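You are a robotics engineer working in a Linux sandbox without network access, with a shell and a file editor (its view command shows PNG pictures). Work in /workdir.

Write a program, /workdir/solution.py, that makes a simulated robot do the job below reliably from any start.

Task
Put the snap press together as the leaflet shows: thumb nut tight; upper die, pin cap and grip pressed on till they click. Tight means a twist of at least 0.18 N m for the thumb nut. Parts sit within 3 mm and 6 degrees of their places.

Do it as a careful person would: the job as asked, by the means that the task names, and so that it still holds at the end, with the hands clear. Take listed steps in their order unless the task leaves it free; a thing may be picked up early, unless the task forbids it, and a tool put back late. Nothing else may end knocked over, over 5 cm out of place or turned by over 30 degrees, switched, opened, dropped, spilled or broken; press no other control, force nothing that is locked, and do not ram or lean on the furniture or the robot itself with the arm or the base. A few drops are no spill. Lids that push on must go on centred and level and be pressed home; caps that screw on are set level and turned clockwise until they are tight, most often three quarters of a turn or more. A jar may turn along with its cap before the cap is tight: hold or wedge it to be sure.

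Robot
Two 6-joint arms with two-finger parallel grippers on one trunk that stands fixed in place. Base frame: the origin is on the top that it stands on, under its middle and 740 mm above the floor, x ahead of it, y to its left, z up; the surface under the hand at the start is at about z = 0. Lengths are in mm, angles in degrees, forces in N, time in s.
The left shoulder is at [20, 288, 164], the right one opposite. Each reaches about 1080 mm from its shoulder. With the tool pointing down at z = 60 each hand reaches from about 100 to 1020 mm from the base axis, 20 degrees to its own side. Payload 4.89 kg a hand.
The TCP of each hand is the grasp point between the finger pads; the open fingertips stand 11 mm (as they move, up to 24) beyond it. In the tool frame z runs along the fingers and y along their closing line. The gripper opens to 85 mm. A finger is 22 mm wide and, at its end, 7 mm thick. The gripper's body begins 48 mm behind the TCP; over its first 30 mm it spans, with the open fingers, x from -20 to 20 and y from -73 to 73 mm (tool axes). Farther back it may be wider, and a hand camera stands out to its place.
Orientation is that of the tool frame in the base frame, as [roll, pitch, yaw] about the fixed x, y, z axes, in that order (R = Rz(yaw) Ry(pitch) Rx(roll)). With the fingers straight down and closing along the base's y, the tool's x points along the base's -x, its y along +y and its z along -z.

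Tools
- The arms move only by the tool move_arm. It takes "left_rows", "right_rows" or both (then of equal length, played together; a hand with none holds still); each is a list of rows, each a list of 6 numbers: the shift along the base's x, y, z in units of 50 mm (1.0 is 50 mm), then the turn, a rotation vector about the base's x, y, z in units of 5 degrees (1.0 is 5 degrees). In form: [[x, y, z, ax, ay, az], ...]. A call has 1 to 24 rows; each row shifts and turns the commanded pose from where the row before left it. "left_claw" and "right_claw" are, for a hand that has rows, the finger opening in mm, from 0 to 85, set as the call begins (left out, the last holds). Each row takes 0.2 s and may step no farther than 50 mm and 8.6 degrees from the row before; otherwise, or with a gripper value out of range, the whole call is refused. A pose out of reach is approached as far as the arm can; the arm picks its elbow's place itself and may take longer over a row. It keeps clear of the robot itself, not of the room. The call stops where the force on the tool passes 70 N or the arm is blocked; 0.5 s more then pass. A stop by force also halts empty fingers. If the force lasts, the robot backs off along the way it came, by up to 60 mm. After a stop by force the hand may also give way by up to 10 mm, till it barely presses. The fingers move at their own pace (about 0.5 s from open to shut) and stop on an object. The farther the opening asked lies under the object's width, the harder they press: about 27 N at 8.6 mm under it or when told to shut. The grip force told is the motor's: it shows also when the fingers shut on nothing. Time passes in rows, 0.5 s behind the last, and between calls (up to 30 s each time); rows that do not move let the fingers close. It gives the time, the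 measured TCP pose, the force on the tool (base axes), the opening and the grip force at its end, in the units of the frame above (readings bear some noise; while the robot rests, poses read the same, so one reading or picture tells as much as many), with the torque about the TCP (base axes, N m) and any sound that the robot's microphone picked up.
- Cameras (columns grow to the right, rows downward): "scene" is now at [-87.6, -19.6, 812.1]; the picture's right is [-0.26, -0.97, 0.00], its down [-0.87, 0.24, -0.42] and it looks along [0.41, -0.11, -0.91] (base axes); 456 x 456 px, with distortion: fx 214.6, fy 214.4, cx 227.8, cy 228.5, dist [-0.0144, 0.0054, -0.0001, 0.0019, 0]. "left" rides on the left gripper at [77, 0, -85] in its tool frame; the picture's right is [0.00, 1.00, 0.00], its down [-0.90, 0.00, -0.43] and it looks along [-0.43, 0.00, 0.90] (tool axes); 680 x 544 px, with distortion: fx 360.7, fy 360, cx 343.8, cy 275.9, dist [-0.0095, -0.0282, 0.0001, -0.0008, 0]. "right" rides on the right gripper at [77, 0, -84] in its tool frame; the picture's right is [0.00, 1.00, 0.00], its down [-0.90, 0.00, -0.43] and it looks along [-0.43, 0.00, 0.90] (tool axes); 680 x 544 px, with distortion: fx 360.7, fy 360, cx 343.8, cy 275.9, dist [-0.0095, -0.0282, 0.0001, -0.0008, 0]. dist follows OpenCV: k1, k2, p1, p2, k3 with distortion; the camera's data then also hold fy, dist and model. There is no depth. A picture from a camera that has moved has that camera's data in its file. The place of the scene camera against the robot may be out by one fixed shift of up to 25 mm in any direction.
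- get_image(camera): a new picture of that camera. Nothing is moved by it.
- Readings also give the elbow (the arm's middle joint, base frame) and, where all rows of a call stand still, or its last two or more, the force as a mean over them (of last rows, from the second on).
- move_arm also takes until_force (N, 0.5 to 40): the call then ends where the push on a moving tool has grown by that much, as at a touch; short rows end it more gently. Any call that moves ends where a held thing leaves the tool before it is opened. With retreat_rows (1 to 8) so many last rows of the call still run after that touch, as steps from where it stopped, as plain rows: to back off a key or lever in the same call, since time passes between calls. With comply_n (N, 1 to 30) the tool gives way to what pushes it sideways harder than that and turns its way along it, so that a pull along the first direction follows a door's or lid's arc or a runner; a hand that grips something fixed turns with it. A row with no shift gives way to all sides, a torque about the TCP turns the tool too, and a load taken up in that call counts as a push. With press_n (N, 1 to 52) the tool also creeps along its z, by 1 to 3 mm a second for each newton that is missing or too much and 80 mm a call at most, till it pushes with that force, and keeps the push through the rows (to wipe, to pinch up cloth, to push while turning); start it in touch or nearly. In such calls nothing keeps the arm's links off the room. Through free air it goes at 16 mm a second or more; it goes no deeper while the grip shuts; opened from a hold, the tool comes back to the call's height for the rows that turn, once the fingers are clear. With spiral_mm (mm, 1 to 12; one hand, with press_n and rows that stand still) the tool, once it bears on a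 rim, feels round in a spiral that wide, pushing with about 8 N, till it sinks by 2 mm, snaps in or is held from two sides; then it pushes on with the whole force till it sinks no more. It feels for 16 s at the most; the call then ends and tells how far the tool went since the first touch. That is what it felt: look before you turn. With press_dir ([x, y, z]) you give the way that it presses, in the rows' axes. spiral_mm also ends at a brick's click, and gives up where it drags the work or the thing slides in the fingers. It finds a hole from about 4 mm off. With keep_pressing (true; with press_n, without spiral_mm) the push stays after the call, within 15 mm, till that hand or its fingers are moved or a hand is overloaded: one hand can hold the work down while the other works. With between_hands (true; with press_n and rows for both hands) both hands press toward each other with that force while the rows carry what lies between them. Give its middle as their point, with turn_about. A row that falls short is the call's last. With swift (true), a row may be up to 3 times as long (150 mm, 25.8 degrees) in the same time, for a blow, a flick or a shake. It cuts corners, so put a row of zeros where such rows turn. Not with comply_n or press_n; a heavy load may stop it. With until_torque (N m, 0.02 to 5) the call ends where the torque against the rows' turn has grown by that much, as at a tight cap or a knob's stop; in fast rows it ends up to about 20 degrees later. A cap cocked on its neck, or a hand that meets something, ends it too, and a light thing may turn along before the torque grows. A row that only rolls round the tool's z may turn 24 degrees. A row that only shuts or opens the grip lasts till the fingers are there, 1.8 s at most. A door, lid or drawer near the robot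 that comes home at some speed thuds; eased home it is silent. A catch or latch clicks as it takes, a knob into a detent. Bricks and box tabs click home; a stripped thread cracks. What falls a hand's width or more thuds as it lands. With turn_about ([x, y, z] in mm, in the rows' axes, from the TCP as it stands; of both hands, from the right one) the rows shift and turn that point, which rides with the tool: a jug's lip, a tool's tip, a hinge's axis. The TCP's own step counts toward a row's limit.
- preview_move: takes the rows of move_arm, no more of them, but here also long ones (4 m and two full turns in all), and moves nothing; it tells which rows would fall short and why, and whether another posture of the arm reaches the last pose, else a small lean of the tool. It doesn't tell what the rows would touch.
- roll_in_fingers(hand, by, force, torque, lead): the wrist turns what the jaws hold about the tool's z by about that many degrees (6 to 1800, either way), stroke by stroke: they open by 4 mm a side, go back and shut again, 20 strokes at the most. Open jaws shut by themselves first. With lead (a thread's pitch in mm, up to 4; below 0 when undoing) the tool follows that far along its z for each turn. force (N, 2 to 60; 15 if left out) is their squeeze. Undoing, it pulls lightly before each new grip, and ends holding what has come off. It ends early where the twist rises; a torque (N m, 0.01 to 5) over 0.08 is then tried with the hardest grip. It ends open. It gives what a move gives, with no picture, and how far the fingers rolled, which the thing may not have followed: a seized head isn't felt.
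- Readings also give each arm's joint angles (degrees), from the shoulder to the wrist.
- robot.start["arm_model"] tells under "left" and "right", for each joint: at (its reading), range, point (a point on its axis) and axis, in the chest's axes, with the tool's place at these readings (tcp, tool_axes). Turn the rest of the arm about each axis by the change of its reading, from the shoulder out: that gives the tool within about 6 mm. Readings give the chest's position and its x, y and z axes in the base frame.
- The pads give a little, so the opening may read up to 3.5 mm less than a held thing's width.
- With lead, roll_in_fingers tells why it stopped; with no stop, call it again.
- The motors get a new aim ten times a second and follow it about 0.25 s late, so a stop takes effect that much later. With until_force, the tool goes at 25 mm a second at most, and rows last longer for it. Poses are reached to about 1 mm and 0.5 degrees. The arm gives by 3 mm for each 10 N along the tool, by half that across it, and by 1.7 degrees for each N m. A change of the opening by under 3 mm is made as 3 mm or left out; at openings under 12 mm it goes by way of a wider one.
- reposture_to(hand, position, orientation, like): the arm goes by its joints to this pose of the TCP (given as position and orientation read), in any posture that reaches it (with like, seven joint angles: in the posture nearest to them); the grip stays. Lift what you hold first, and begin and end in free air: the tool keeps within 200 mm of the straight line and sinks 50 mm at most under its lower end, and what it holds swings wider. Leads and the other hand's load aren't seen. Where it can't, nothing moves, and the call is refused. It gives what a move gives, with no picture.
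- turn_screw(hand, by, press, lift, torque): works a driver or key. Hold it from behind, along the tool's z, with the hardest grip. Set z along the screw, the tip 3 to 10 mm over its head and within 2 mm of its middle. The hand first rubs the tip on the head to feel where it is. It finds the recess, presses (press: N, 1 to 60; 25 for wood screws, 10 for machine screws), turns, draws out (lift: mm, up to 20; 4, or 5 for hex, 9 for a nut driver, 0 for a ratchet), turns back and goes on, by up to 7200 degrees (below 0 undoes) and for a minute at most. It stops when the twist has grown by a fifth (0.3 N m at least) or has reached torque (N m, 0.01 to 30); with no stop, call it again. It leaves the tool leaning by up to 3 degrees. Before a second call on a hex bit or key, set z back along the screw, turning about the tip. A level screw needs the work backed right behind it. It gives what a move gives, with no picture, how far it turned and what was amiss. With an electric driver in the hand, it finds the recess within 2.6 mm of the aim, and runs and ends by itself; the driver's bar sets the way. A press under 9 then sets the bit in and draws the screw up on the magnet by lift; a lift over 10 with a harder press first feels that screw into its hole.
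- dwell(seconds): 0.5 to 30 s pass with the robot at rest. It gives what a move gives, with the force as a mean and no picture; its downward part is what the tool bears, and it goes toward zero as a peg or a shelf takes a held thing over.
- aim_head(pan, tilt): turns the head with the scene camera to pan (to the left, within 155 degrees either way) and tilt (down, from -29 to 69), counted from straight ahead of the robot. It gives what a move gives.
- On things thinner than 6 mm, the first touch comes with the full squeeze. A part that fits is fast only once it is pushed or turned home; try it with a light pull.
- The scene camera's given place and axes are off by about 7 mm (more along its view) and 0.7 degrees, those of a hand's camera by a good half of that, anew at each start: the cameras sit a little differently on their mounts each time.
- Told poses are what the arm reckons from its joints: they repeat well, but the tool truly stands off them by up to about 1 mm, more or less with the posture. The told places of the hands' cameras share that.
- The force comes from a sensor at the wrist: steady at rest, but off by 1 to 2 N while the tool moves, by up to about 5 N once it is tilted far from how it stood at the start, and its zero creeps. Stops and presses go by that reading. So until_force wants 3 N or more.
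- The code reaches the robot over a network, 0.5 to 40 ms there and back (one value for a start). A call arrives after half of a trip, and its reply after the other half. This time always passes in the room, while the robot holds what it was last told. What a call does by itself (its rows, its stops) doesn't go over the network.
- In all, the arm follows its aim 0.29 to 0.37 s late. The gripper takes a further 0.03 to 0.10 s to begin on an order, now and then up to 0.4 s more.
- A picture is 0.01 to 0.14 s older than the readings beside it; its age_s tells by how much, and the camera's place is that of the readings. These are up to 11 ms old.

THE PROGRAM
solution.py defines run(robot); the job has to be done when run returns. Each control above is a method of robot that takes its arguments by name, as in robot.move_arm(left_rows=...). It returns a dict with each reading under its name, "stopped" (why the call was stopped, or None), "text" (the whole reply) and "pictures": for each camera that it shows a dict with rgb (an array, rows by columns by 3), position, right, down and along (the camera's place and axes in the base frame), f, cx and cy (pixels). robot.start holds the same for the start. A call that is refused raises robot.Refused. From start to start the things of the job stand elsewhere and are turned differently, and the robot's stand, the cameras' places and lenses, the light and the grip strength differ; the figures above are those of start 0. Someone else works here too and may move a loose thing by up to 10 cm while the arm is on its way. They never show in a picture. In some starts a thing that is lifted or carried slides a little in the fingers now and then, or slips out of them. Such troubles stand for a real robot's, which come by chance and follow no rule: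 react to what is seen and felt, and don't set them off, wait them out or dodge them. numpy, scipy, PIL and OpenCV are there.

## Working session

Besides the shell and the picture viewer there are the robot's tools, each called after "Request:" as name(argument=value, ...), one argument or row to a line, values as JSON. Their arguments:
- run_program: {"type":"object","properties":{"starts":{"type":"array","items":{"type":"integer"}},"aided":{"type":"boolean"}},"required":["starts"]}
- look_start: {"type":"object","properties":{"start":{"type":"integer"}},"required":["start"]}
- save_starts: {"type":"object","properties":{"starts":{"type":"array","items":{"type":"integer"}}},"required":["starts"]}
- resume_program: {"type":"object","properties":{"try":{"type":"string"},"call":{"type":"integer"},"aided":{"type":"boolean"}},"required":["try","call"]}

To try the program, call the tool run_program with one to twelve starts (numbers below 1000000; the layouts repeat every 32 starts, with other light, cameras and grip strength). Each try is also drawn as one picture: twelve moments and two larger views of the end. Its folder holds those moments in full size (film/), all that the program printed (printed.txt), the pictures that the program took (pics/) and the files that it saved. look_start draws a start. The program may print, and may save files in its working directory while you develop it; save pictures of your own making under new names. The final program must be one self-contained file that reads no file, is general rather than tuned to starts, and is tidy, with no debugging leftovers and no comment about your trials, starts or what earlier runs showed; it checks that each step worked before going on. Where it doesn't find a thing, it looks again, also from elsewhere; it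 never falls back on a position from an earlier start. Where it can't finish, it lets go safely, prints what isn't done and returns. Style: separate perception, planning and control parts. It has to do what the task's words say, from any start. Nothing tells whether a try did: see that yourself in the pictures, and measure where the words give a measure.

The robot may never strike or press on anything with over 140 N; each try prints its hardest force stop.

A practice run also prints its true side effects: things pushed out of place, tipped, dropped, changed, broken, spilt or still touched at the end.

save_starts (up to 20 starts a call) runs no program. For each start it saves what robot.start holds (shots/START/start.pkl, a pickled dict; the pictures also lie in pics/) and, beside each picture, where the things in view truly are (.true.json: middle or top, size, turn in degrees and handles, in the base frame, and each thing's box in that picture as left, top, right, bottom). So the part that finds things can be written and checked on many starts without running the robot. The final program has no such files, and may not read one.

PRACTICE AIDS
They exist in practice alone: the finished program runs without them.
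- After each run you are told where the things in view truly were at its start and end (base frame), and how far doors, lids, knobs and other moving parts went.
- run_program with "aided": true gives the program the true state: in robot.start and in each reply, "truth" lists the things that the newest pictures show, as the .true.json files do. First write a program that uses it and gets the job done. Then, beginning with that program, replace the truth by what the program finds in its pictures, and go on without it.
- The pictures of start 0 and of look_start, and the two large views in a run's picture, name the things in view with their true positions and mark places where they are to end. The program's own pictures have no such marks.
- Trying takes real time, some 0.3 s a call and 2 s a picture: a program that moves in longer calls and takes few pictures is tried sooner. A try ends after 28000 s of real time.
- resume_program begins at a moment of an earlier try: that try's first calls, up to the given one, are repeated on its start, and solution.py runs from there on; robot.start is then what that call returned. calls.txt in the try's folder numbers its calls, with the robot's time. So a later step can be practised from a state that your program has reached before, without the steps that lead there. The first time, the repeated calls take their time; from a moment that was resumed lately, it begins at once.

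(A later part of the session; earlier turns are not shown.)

View /tmp/a.png

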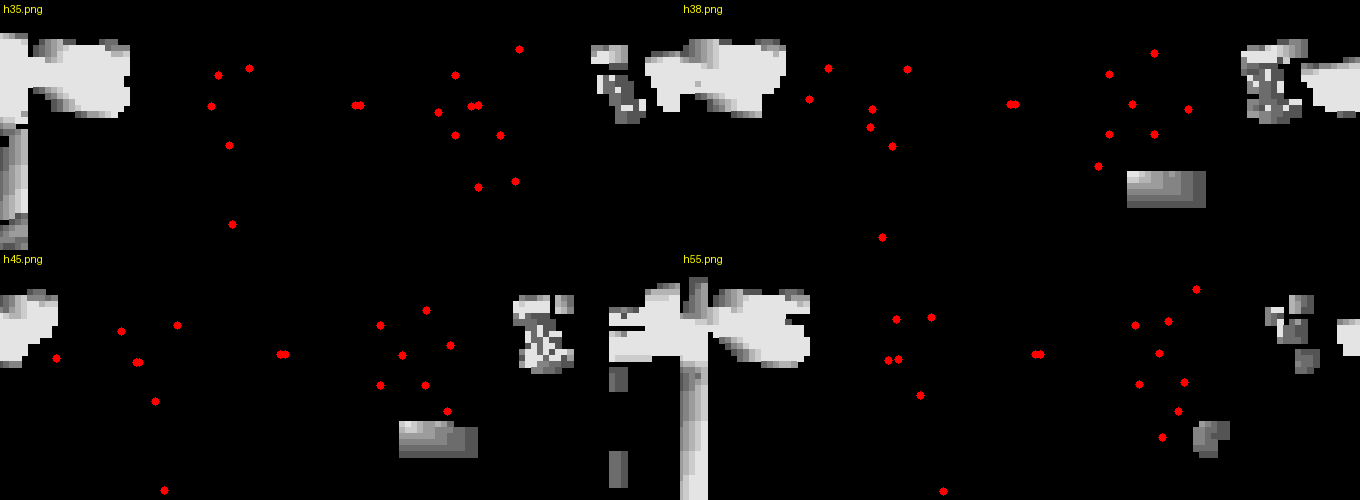

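```bash
cd /workdir; ls; ls src dev runs | head -80; cat src/a_geometry.py
```

```text
dev
explore1.py
explore2.py
explore3.py
pics
runs
shots
solution.py
src
start0
tr.py
dev:
base.py
calib.pkl
calib2.pkl
collect.py
collect2.py
data.py
dims.py
dm.py
fit.py
kin0.py
lib.py
m_boards.py
m_fing.py
m_parts.py
m_press.py
mont.py
ortho.py
press_v.pkl
tri.py

runs:
003_start5
004_start5
005_start5
006_start5
007_start0
007_start13
007_start3
007_start7
008_start1
008_start11
008_start12
008_start18
008_start21
008_start23
008_start28
008_start30
008_start4
008_start6
009_start35
009_start38
009_start39
009_start45
009_start55
009_start60

src:
a_geometry.py
b_models.py
c_perception.py
d_planning.py
e_control.py
"""Puts the snap press together as its leaflet shows.

Lengths are in mm, angles in degrees, forces in N.  A pose is a 4 x 4 matrix.
The file has five parts: geometry and models, perception, planning, control,
and the job itself.
"""
import copy
import functools
import itertools
import math
from dataclasses import dataclass, field

import cv2
import numpy as np
from scipy.spatial.transform import Rotation


class Trouble(Exception):
    """A step went wrong in a way that another attempt may put right."""


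# =============================================================================
# Geometry and models
# =============================================================================

SAME = np.eye(4)
UP = np.array([0.0, 0.0, 1.0])


def shift(x, y, z):
    pose = np.eye(4)
    pose[:3, 3] = x, y, z
    return pose


def turn(x, y, z):
    """The pose that turns by this rotation vector."""
    pose = np.eye(4)
    pose[:3, :3] = cv2.Rodrigues(np.radians(np.array([x, y, z], float)))[0]
    return pose


def inverse(pose):
    back = np.eye(4)
    back[:3, :3] = pose[:3, :3].T
    back[:3, 3] = -pose[:3, 3] @ pose[:3, :3]
    return back


def carry(pose, points):
    return np.asarray(points, float) @ pose[:3, :3].T + pose[:3, 3]


def placed(pose, balls):
    return np.hstack([carry(pose, balls[:, :3]), balls[:, 3:]])


def unit(vector):
    vector = np.asarray(vector, float)
    return vector / (np.linalg.norm(vector, axis=-1, keepdims=True) + 1e-12)


def rotation_vector(pose):
    return Rotation.from_matrix(pose[:3, :3]).as_rotvec(degrees=True)


def angle_between(a, b):
    return math.degrees(math.acos(np.clip(unit(a) @ unit(b), -1, 1)))


def pointing(axis):
    """The least turn that takes z to this direction."""
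    hinge = np.cross(UP, unit(axis))
    hinge = unit(hinge) if np.linalg.norm(hinge) > 1e-9 else np.array([1.0, 0, 0])
    return turn(*hinge * angle_between(UP, axis))


def leaning(heading, tilt, roll=0):
    """A tool orientation: z points down, tilted towards the heading.

    With no roll the camera is on the upper side of the hand.
    """
    return turn(0, 0, heading) @ turn(0, -tilt, 0) @ turn(180, 0, 0) @ turn(0, 0, roll)


def between(a, b, share):
    """The pose at this share of the straight way from a to b."""
    pose = turn(*share * rotation_vector(b @ inverse(a))) @ a
    pose[:3, 3] = a[:3, 3] + share * (b[:3, 3] - a[:3, 3])
    return pose


def spread(low, high, step):
    """Evenly spaced values from low to high, no more than a step apart."""
    return np.linspace(low, high, max(1, math.ceil(abs(high - low) / step - 1e-9)) + 1)


class Solids:
    """A set of boxes and cylinders that answers distance and sight queries.

    A row holds a frame (9 + 3 numbers), half sizes (3), whether it is round,
    and a margin that is added to distances from it.
    """

    def __init__(self, rows=()):
        self.rows = np.array(rows, float).reshape(-1, 17)
        self.axes = self.rows[:, :9].reshape(-1, 3, 3)
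        self.centres = self.rows[:, 9:12]
        self.halves = self.rows[:, 12:15]
        self.round = self.rows[:, 15] > 0
        self.margins = self.rows[:, 16]

    @classmethod
    def one(cls, frame, halves, is_round):
        return cls([[*frame[:3, :3].ravel(), *frame[:3, 3], *halves, is_round, 0]])

    @classmethod
    def union(cls, sets):
        return cls(np.vstack([np.zeros((0, 17))] + [s.rows for s in sets]))

    def __add__(self, other):
        return Solids.union([self, other])

    def moved(self, pose, margin=0.0):
        rows = self.rows.copy()
        rows[:, :9] = (pose[:3, :3] @ self.axes).reshape(-1, 9)
        rows[:, 9:12] = carry(pose, self.centres)
        rows[:, 16] += margin
        return Solids(rows)

    def grown(self, by):
        rows = self.rows.copy()
        rows[:, 12:15] += by
        return Solids(rows)

    def near(self, point, reach):
        return Solids(self.rows[self.distances(np.array([point]))[:, 0] < reach])

    def in_line(self, point, eye, reach):
        """The solids that may stand between the eye and what lies within reach of a point."""
        way = point - eye
        shares = np.clip((self.centres - eye) @ way / (way @ way), 0, 1)
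        aside = np.linalg.norm(self.centres - eye - shares[:, None] * way, axis=1)
        return Solids(self.rows[aside < reach + np.linalg.norm(self.halves, axis=1)])

    def local(self, points):
        return (points[None] - self.centres[:, None]) @ self.axes

    def distances(self, points):
        """Signed distance of every point from every solid."""
        local = self.local(points)
        over = np.abs(local) - self.halves[:, None]
        radial = np.hypot(local[self.round, :, 0], local[self.round, :, 1])
        over[self.round, :, 0] = radial - self.halves[self.round, :1]
        over[self.round, :, 1] = -1e6
        outside = np.sqrt((np.maximum(over, 0) ** 2).sum(2))
        return outside + np.minimum(over.max(2), 0) + self.margins[:, None]

    def clearance(self, balls, cap=60.0):
        """Least gap to these balls (x, y, z, radius), told up to a cap."""
        middle = balls[:, :3].mean(0)
        reach = (np.linalg.norm(balls[:, :3] - middle, axis=1) + balls[:, 3]).max()
        close = self.near(middle, reach + cap)
        return (close.distances(balls[:, :3]) - balls[:, 3]).min(initial=cap)

    def hide(self, points, eye):
        """Which points lie behind a solid as seen from the eye."""
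        start = self.local(points)
        ray = self.local(np.array([eye])) - start
        ray[np.abs(ray) < 1e-9] = 1e-9
        halves = self.halves[:, None] - 0.15
        first, second = (-halves - start) / ray, (halves - start) / ray
        enter, leave = np.minimum(first, second), np.maximum(first, second)
        flat, slope = start[self.round, :, :2], ray[self.round, :, :2]
        a, b = (slope ** 2).sum(2), (slope * flat).sum(2)
        square = b * b - a * ((flat ** 2).sum(2) - halves[self.round, :, 0] ** 2)
        root = np.sqrt(np.maximum(square, 0))
        enter[self.round, :, 0], leave[self.round, :, 0] = (-b - root) / a, (-b + root) / a
        enter, leave = enter.max(2), leave.min(2)
        return ((leave > np.maximum(enter, 0)) & (enter < 1)).any(0)


class Shape:
    """A piece of a model: its solid, its edges and balls that cover its skin."""

    solid = Solids()
    edges = np.zeros((0, 6))
    balls = np.zeros((0, 4))

    def contour(self, eye):
        """Points and tangents of the edges that depend on the viewpoint."""
        return np.zeros((0, 6))


def line_edges(a, b, step):
    a, b = np.asarray(a, float), np.asarray(b, float)
    count = max(2, round(np.linalg.norm(b - a) / step))
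    shares = (np.arange(count)[:, None] + 0.5) / count
    return np.hstack([a + (b - a) * shares, np.tile(unit(b - a), (count, 1))])


def circle_edges(centre, axis, radius, step):
    across, along = pointing(axis)[:3, :2].T
    angles = np.linspace(0, 2 * np.pi, max(10, round(2 * np.pi * radius / step)), endpoint=False)[:, None]
    return np.hstack([np.asarray(centre) + radius * (across * np.cos(angles) + along * np.sin(angles)),
                      along * np.cos(angles) - across * np.sin(angles)])


class Line(Shape):
    def __init__(self, a, b, step=3):
        self.edges = line_edges(a, b, step)


class Ring(Shape):
    def __init__(self, centre, radius, axis=UP, step=2.5):
        self.edges = circle_edges(centre, axis, radius, step)


class Box(Shape):
    """A box; step is the spacing of its edge samples (None: no edges to be seen).

    joined names the faces, such as '-z', along which it merges with a neighbour.
    """

    def __init__(self, xs, ys, zs, step=None, joined=(), frame=SAME, grid=8):
        self.spans = np.sort(np.array([xs, ys, zs], float))
        self.frame, self.grid = frame, grid
        self.solid = Solids.one(frame @ shift(*self.spans.mean(1)), np.ptp(self.spans, axis=1) / 2, False)
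        lines = []
        for along, sides in itertools.product(range(3), itertools.product((0, 1), repeat=2)):
            across = [axis for axis in range(3) if axis != along]
            if step and not any("-+"[side] + "xyz"[axis] in joined for axis, side in zip(across, sides)):
                ends = np.empty((2, 3))
                ends[:, along] = self.spans[along]
                ends[:, across] = self.spans[across, sides]
                lines.append(line_edges(*carry(frame, ends), step))
        self.edges = np.vstack([Shape.edges] + lines)

    def balls(self):
        points = np.array(list(itertools.product(*(spread(*span, self.grid) for span in self.spans))))
        on_skin = (np.isclose(points, self.spans[:, 0]) | np.isclose(points, self.spans[:, 1])).any(1)
        return np.pad(carry(self.frame, points[on_skin]), ((0, 0), (0, 1)))

    @property
    def corners(self):
        return carry(self.frame, list(itertools.product(*self.spans)))


class Rod(Shape):
    """A cylinder, or a cone if two radii are given; rims tells which ends show an edge."""

    def __init__(self, a, b, radius, step=None, rims="ab"):
        self.a, self.b = np.asarray(a, float), np.asarray(b, float)
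        self.radii = np.broadcast_to(np.asarray(radius, float), 2)
        self.step, self.axis, self.length = step, unit(self.b - self.a), np.linalg.norm(self.b - self.a)
        self.solid = Solids.one(shift(*(self.a + self.b) / 2) @ pointing(self.axis),
                                (self.radii.min(), self.radii.min(), self.length / 2), True)
        if step:
            self.edges = np.vstack([Shape.edges] + [
                circle_edges(end, self.axis, r, step)
                for key, end, r in zip("ab", (self.a, self.b), self.radii) if key in rims])

    def hoops(self, shares, step):
        return np.vstack([circle_edges(self.a + share * (self.b - self.a), self.axis,
                                       np.interp(share, (0, 1), self.radii), step)[:, :3] for share in shares])

    def balls(self):
        return np.pad(self.hoops(spread(0, 1, 12 / self.length), 8), ((0, 0), (0, 1)))

    def corners(self):
        return self.hoops((0, 1), 4)

    def contour(self, eye):
        height = (eye - self.a) @ self.axis
        outward = eye - self.a - height * self.axis
        radius = self.radii[0] + (self.radii[1] - self.radii[0]) * height / self.length
        cosine = radius / (np.linalg.norm(outward) + 1e-9)
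        if not self.step or abs(cosine) >= 1:
            return super().contour(eye)
        outward = unit(outward)
        sideways = np.cross(self.axis, outward) * math.sqrt(1 - cosine ** 2)
        return np.vstack([line_edges(self.a + side * self.radii[0], self.b + side * self.radii[1], self.step)
                          for side in (outward * cosine + sideways, outward * cosine - sideways)])


def rod_balls(a, b, radius):
    shares = spread(0, 1, radius / np.linalg.norm(b - a))[:, None]
    return np.hstack([a + (b - a) * shares, np.full_like(shares, radius)])


class Link(Rod):
    """A rod with round ends, as the links of the robot have."""

    def balls(self):
        return rod_balls(self.a, self.b, self.radii[0])


class Model:
    """The shape of one rigid thing in its own frame.

    The shapes are of the colour named, the trim is of any other.  twins are
    the turns about its centre after which its silhouette is much the same.
    """

    def __init__(self, *shapes, colour="grey", trim=(), twins=()):
        self.coloured, self.shapes, self.colour = shapes, (*shapes, *trim), colour
        self.twins = [SAME] + [turn(*vector) for vector in twins]
        self.solids = Solids.union([shape.solid for shape in self.shapes])
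        self.edges = np.vstack([shape.edges for shape in self.shapes])

    def balls(self):
        return np.vstack([shape.balls for shape in self.shapes])

    def hulls(self):
        return [shape.corners for shape in self.coloured if len(shape.solid.rows)]

    def centre(self):
        corners = np.vstack(self.hulls or [self.edges[:, :3]])
        return (corners.min(0) + corners.max(0)) / 2

    def girth(self):
        """The middle one of its three extents."""
        return np.median(np.ptp(np.vstack(self.hulls), axis=0))

    def is_round(self):
        return not any(isinstance(shape, Box) for shape in self.shapes)

    def radius(self):
        return np.linalg.norm(np.vstack([self.edges[:, :3], *self.hulls]) - self.centre, axis=1).max()

    def outline(self, eye):
        """Points and tangents of the edges that the thing itself does not hide."""
        edges = np.vstack([self.edges] + [shape.contour(eye) for shape in self.shapes])
        return edges[~self.solids.hide(edges[:, :3], eye)]


def upright(x, y, zs, radius, step=None, rims="ab"):
    return Rod((x, y, zs[0]), (x, y, zs[1]), radius, step, rims)


def section(zs, radius, rims="ab", step=2.0):
    """A stretch of a turned part, whose axis is z."""
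    return upright(0, 0, zs, radius, step, rims)
```

```bash
cd /workdir; cat src/b_models.py
```

```text
# --- The press.  Its frame lies under the middle of its board: the threaded stud
# --- stands at -x, and the head reaches out to -y.

DIE_Y, POST_Y, STUD_X, DOWEL_X = -35.0, 5.0, -70.0, 60.0
PLATE_TOP, ANVIL_TOP, HEAD_TOP = 29.3, 43.0, 130.0
PIVOT = (0.0, 30.0, 180.6)
FORK_HALF = 15.4
BOARD_TOP = 8.0

PRESS = Model(
    Box((-35, 35), (-64, 86), (17.5, PLATE_TOP)),
    upright(0, DIE_Y, (100, HEAD_TOP), 18.95, 3), Ring((0, DIE_Y, HEAD_TOP), 11.8),
    Box((-13.6, 13.6), (-21, 13), (100, HEAD_TOP), 4, joined=("-y", "+y")),
    Box((-15, 15), (13, 50), (100, HEAD_TOP)),
    Box((-15, 15), (30, 68), (PLATE_TOP, HEAD_TOP)),
    Box((-15, 15), (68, 80), (PLATE_TOP, 95)),
    Box((-7.8, 7.8), (16, 42), (HEAD_TOP, 170)),
    *(Box((side * 7.8, side * FORK_HALF), (13.2, 46.8), (HEAD_TOP, 195.8), 3, joined=("-z",)) for side in (-1, 1)),
    *(Ring((side * FORK_HALF, *PIVOT[1:]), 4.55, (1, 0, 0)) for side in (-1, 1)),
    colour="green", twins=[(0, 0, 180)],
    trim=(upright(0, DIE_Y, (PLATE_TOP, ANVIL_TOP), 14.2, 3), Ring((0, DIE_Y, ANVIL_TOP), 5.4),
          *(upright(x, POST_Y, (17.5, PLATE_TOP), 11.3, 3) for x in (STUD_X, DOWEL_X)),
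          upright(STUD_X, POST_Y, (PLATE_TOP, 48), 3), upright(DOWEL_X, POST_Y, (PLATE_TOP, 45), 3)))

PRESS_BOARD = Model(Box((-95, 95), (-110, 110), (0, 17.5)), colour="brown")

SMALL_BOARD = Model(
    Box((-95, 95), (-85, 85), (0, 7.8), 8),
    Box((40, 80), (-75, 75), (7.8, 29.7), 8),
    *(upright(0, y, (7.8, 17.5), 6.7, 4) for y in (-45, 45)),
    colour="brown", twins=[(0, 0, 90), (0, 0, 180), (0, 0, 270)])

LEVER_BOARD = Model(
    Box((-109.7, 109.7), (-109.7, 109.7), (0, 7.8), 8),
    Box((-95, -65), (55, 85), (7.8, 29.7), 6),
    upright(-80, -70, (7.8, 29.5), 4.3, 4),
    *(Box((-25, 25), (y - 3.9, y + 3.9), (7.8, 17.7), 6) for y in (-45, 45)),
    *(Box((50, 100), (y - 4.8, y + 4.8), (7.8, 17.7), 6) for y in (-5, 85)),
    *(Box((x - 3, x + 3), (y - 4.8, y + 4.8), (17.7, 24)) for x in (64.5, 85.5) for y in (-5, 85)),
    colour="brown", twins=[(0, 0, 90), (0, 0, 180), (0, 0, 270)])

LEAFLET = Model(
    Box((0, 4), (-210, 210), (0, 282), 12, frame=shift(-96.5, 0, 0) @ turn(0, 20, 0)),
    Box((-4, 0), (-210, 210), (0, 282), frame=shift(96.5, 0, 0) @ turn(0, -20, 0)),
    Box((-48, 48), (-210, 210), (0, 130)), colour="paper")

# --- The parts.  Each goes to its seat along its own -z.  A turned part has its
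# --- origin in the middle of the end that goes first.

TANG = shift(0, -105, 0) @ turn(65, 0, 0)

MODELS = {
    "edge guide": Model(
        Box((-87, 76.8), (-14.85, 14.85), (0, 4.85), 4),
        Box((-39.7, 39.7), (-14.85, -11.3), (4.85, 20.75), 4, joined=("-z",)),
        *(Ring((x, 0, 4.85), 3.8) for x in (STUD_X, DOWEL_X)), twins=[(0, 0, 180)]),
    "thumb nut": Model(section((0, 4), 7.85, "a"), section((4, 15), 14.1), Ring((0, 0, 15), 3.1),
                       Ring((0, 0, 0), 3.1), twins=[(180, 0, 0)]),
    "lower die": Model(section((0, 11), 4, ""), section((11, 22), 9.5), colour="brass"),
    "guide bushing": Model(section((0, 2), (8.35, 9.9), "a"), section((2, 28), 9.9, "b"), section((28, 37), 15.35),
                           Ring((0, 0, 37), 12.6), Ring((0, 0, 0), 7.4), colour="brass"),
    "return spring": Model(section((0, 25.5), 10.2), colour="wire"),
    "ram": Model(section((0, 6), 3, ""), section((6, 82), 7, "a", 3), section((82, 89.3), 12.5)),
    "upper die": Model(section((0, 16), 7), Ring((0, 0, 0), 4), colour="brass", twins=[(180, 0, 0)]),
    "press lever": Model(
        Box((-6.9, 6.9), (-105, 15), (-9.8, 9.8), 4),
        *(Ring((side * 6.9, 0, 0), 4.55, (1, 0, 0)) for side in (-1, 1)),
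        colour="green", twins=[(0, 0, 180), (0, 180, 0), (180, 0, 0)],
        trim=(Rod(*carry(TANG, [(0, 0, 0), (0, 0, 9)]), 6.9, 3, "b"),
              Rod(*carry(TANG, [(0, 0, 9), (0, 0, 57)]), 5, 3, ""))),
    "pivot pin": Model(section((0, 9.5), 3, ""), section((9.5, 42), 4, "a"), section((42, 51.6), 9.5)),
    "pin cap": Model(section((0, 12.5), 10), section((12.5, 14), (10, 8.5), "b"), Ring((0, 0, 0), 4.2),
                     colour="red", twins=[(180, 0, 0)]),
    "lever grip": Model(section((0, 4), (11.4, 10.35), "a"), section((4, 35), (10.35, 11.35), "", 3),
                        section((35, 66), (11.35, 12.35), "", 3), section((66, 72), (12.35, 9), "b"),
                        Ring((0, 0, 0), 6.2), twins=[(180, 0, 0)]),
}


@dataclass(frozen=True)
class Part:
    """How a part is handled.

    seat is its pose on the press, and lead how far before that it is still
    clear of what takes it.  The fingers hold it on a stretch (span) of the z
    axis of the handle, closing along the handle's y on that width; slant is
    the best angle between them and the handle's -z.
    """
    seat: np.ndarray
    lead: float
    span: tuple
    width: float
    slant: float
    handle: np.ndarray = field(default_factory=lambda: SAME)


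LEVER_SEAT = shift(*PIVOT)

PARTS = {
    "edge guide": Part(shift(0, POST_Y, PLATE_TOP), 25, (42, 66), 29.7, 60, shift(0, 0, 2.4) @ turn(0, -90, 0)),
    "thumb nut": Part(shift(STUD_X, POST_Y, PLATE_TOP + 4.85), 21, (4, 15), 28, 20),
    "lower die": Part(shift(0, DIE_Y, ANVIL_TOP - 11), 17, (11, 22), 19, 60),
    "guide bushing": Part(shift(0, DIE_Y, HEAD_TOP - 28), 35, (28, 37), 30, 0),
    "return spring": Part(shift(0, DIE_Y, 134), 12, (8, 25.5), 19, 0),
    "ram": Part(shift(0, DIE_Y, 78), 89, (82, 89.3), 25, 0),
    "upper die": Part(shift(0, DIE_Y, 70) @ turn(180, 0, 0), -6, (0, 16), 14, 120),
    "press lever": Part(LEVER_SEAT, 34, (30, 80), 13.8, 90, turn(90, 0, 0) @ turn(0, 0, 90)),
    "pivot pin": Part(LEVER_SEAT @ turn(0, -90, 0) @ shift(0, 0, -26.6), 49, (42, 51.6), 19, 45),
    "pin cap": Part(LEVER_SEAT @ turn(0, 90, 0) @ shift(0, 0, 17), 17, (0, 13), 20, 45),
    "lever grip": Part(LEVER_SEAT @ TANG @ shift(0, 0, 9), 56, (30, 64), 23.5, 90),
}

# --- The robot.  The left arm is the mirror image of the right one.

MIRROR = np.diag([1.0, -1, 1, 1])
SHOULDER = np.array([60.0, -420, 164])
UPPER_ARM, FOREARM, WRIST_OFFSET, WRIST_LINK, TOOL_LENGTH = 425.0, 392.0, 134.0, 100.0, 242.0
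JOINT_RANGE = np.array([[-160, 160], [-90, 108], [6, 160], [-62, 268], [14, 166], [-170, 170]], float)
CAMERA_PLACE = np.array([77.0, 0, -85])
FULL_OPENING = 85.0

ROOM = Model(
    Box((-400, 1000), (-1000, 1000), (-100, 0)),
    Box((800, 1000), (-1000, 1000), (0, 1000)),
    Box((200, 1000), (-1000, 1000), (730, 1000)),
    upright(0, 0, (0, 150), 62), Rod((0, 0, 100), (-60, 0, 900), 35),
    *(upright(SHOULDER[0], side * SHOULDER[1], (0, 235), 75) for side in (-1, 1)))


def fingertip(opening):
    """How far the fingertips stand beyond the TCP: they swing forward as they shut."""
    return math.sqrt(57.5 ** 2 - (opening / 2 - 5.7) ** 2) - 33.5


@functools.lru_cache(maxsize=None)
def hand_model(opening, with_camera=True):
    """The gripper in the tool frame, at an opening in whole mm."""
    tip, half = fingertip(opening), opening / 2
    swing = math.radians(46 * (1 - opening / FULL_OPENING) - 7)
    shapes = [Link((0, 0, -150), (0, 0, -128), 39), Rod((0, 0, -115), (0, 0, -102), 39),
              Box((-20, 20), (-38, 38), (-103, -62), grid=20),
              Box((-58, -32), (-20, 20), (-120, -82), grid=13)]
    if with_camera:
        shapes += [Box((-14, 14), (-16, 16), (-28, 0), frame=shift(74, 0, -87) @ turn(0, -25.5, 0), grid=14),
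                   Link((38, 0, -122), (66, 0, -108), 10)]
    for side in (-1, 1):
        knuckle = (side * (30.6 + 31.7 * math.cos(swing)), -83.5 + 31.7 * math.sin(swing))
        heel = (side * (half + 25.5), tip - 51)
        shapes += [Box((-11, 11), (side * half, side * (half + 7.5)), (tip - 37.5, tip), grid=7.5),
                   Box((-9, 9), (side * (half + 7.5), side * (half + 13.5)), (tip - 40, tip - 4), grid=9)]
        for x in (-1, 1):
            shapes += [Link((x * 7, *knuckle), (x * 7, *heel), 8),
                       Link((x * 12.5, side * 13.2, -77.5), (x * 8, side * (half + 7.6), tip - 44.5), 7.5)]
    return Model(*shapes)


def pad_model(opening):
    """The sharp edges of the finger pads that the hand's own camera sees."""
    tip, lines = fingertip(opening) - 0.8, []
    for side in (-1, 1):
        face, seam, back = (side * (opening / 2 + depth) for depth in (0, 1.25, 6.5))
        lines += [Line((11, seam, tip - 36), (11, seam, tip - 5), 2),
                  Line((11, back, tip - 36), (11, back, tip - 5), 2),
                  Line((11, seam, tip - 37.5), (11, back, tip - 37.5), 1),
                  Line((-11, face, tip - 36), (-11, face, tip - 5), 2),
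                  Line((-7, face, tip), (7, face, tip), 2),
                  Line((10, seam, tip - 1.2), (10, back, tip - 1.2), 1)]
    return Model(*lines)


def arm_chain(side, joints):
    """The tool pose at these joint angles, and the links as (end, end, radius)."""
    pan, lift, elbow, pitch, yaw, roll = np.radians(joints)
    ahead = np.array([math.cos(pan), math.sin(pan), 0])
    across = np.array([-ahead[1], ahead[0], 0])

    def along(angle):
        return ahead * math.sin(angle) + UP * math.cos(angle)

    bend = SHOULDER + UPPER_ARM * along(lift)
    wrist = bend + FOREARM * along(lift + elbow)
    link = along(lift + elbow - pitch + math.pi / 2)
    centre = wrist + WRIST_OFFSET * across + WRIST_LINK * link
    z = along(lift + elbow - pitch + math.pi) * math.sin(yaw) + across * math.cos(yaw)
    x = -link * math.cos(roll) - np.cross(z, link) * math.sin(roll)
    pose = np.eye(4)
    pose[:3] = np.column_stack([x, np.cross(z, x), z, centre + TOOL_LENGTH * z])
    links = [(SHOULDER + 138 * across, bend + 138 * across, 62), (bend + 138 * across, bend, 62),
             (bend + 7 * across, wrist + 7 * across, 48), (wrist - 10 * across, wrist + 134 * across, 50),
             (centre - 120 * link, centre + 10 * link, 50), (centre - 20 * z, centre + 80 * z, 48)]
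    if side == "left":
        flip = MIRROR[:3, :3]
        return MIRROR @ pose @ MIRROR, [(flip @ a, flip @ b, radius) for a, b, radius in links]
    return pose, links


def arm_joints(side, pose, slack=0.0):
    """The elbow-up joint angles that reach a tool pose, or None."""
    if side == "left":
        pose = MIRROR @ pose @ MIRROR
    x, z = pose[:3, 0], pose[:3, 2]
    centre = pose[:3, 3] - TOOL_LENGTH * z - SHOULDER
    reach = math.hypot(centre[0], centre[1])
    if reach < WRIST_OFFSET + 30 - slack:
        return None
    pan = math.atan2(centre[1], centre[0]) - math.asin(WRIST_OFFSET / reach)
    ahead = np.array([math.cos(pan), math.sin(pan), 0])
    across = np.array([-ahead[1], ahead[0], 0])
    slope = math.atan2(z @ ahead, z[2]) % (2 * math.pi) - math.pi / 2
    link = ahead * math.sin(slope) + UP * math.cos(slope)
    wrist = centre - WRIST_OFFSET * across - WRIST_LINK * link
    cosine = (wrist @ wrist - UPPER_ARM ** 2 - FOREARM ** 2) / (2 * UPPER_ARM * FOREARM)
    if abs(cosine) > 1:
        return None
    elbow = math.acos(cosine)
    lift = math.atan2(wrist @ ahead, wrist[2]) - math.atan2(FOREARM * math.sin(elbow), UPPER_ARM + FOREARM * cosine)
    joints = np.degrees([pan, lift, elbow, lift + elbow + math.pi / 2 - slope,
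                         math.acos(np.clip(z @ across, -1, 1)), math.atan2(-x @ np.cross(z, link), -x @ link)])
    within = np.all(joints >= JOINT_RANGE[:, 0] - slack) and np.all(joints <= JOINT_RANGE[:, 1] + slack)
    return joints if within else None
```

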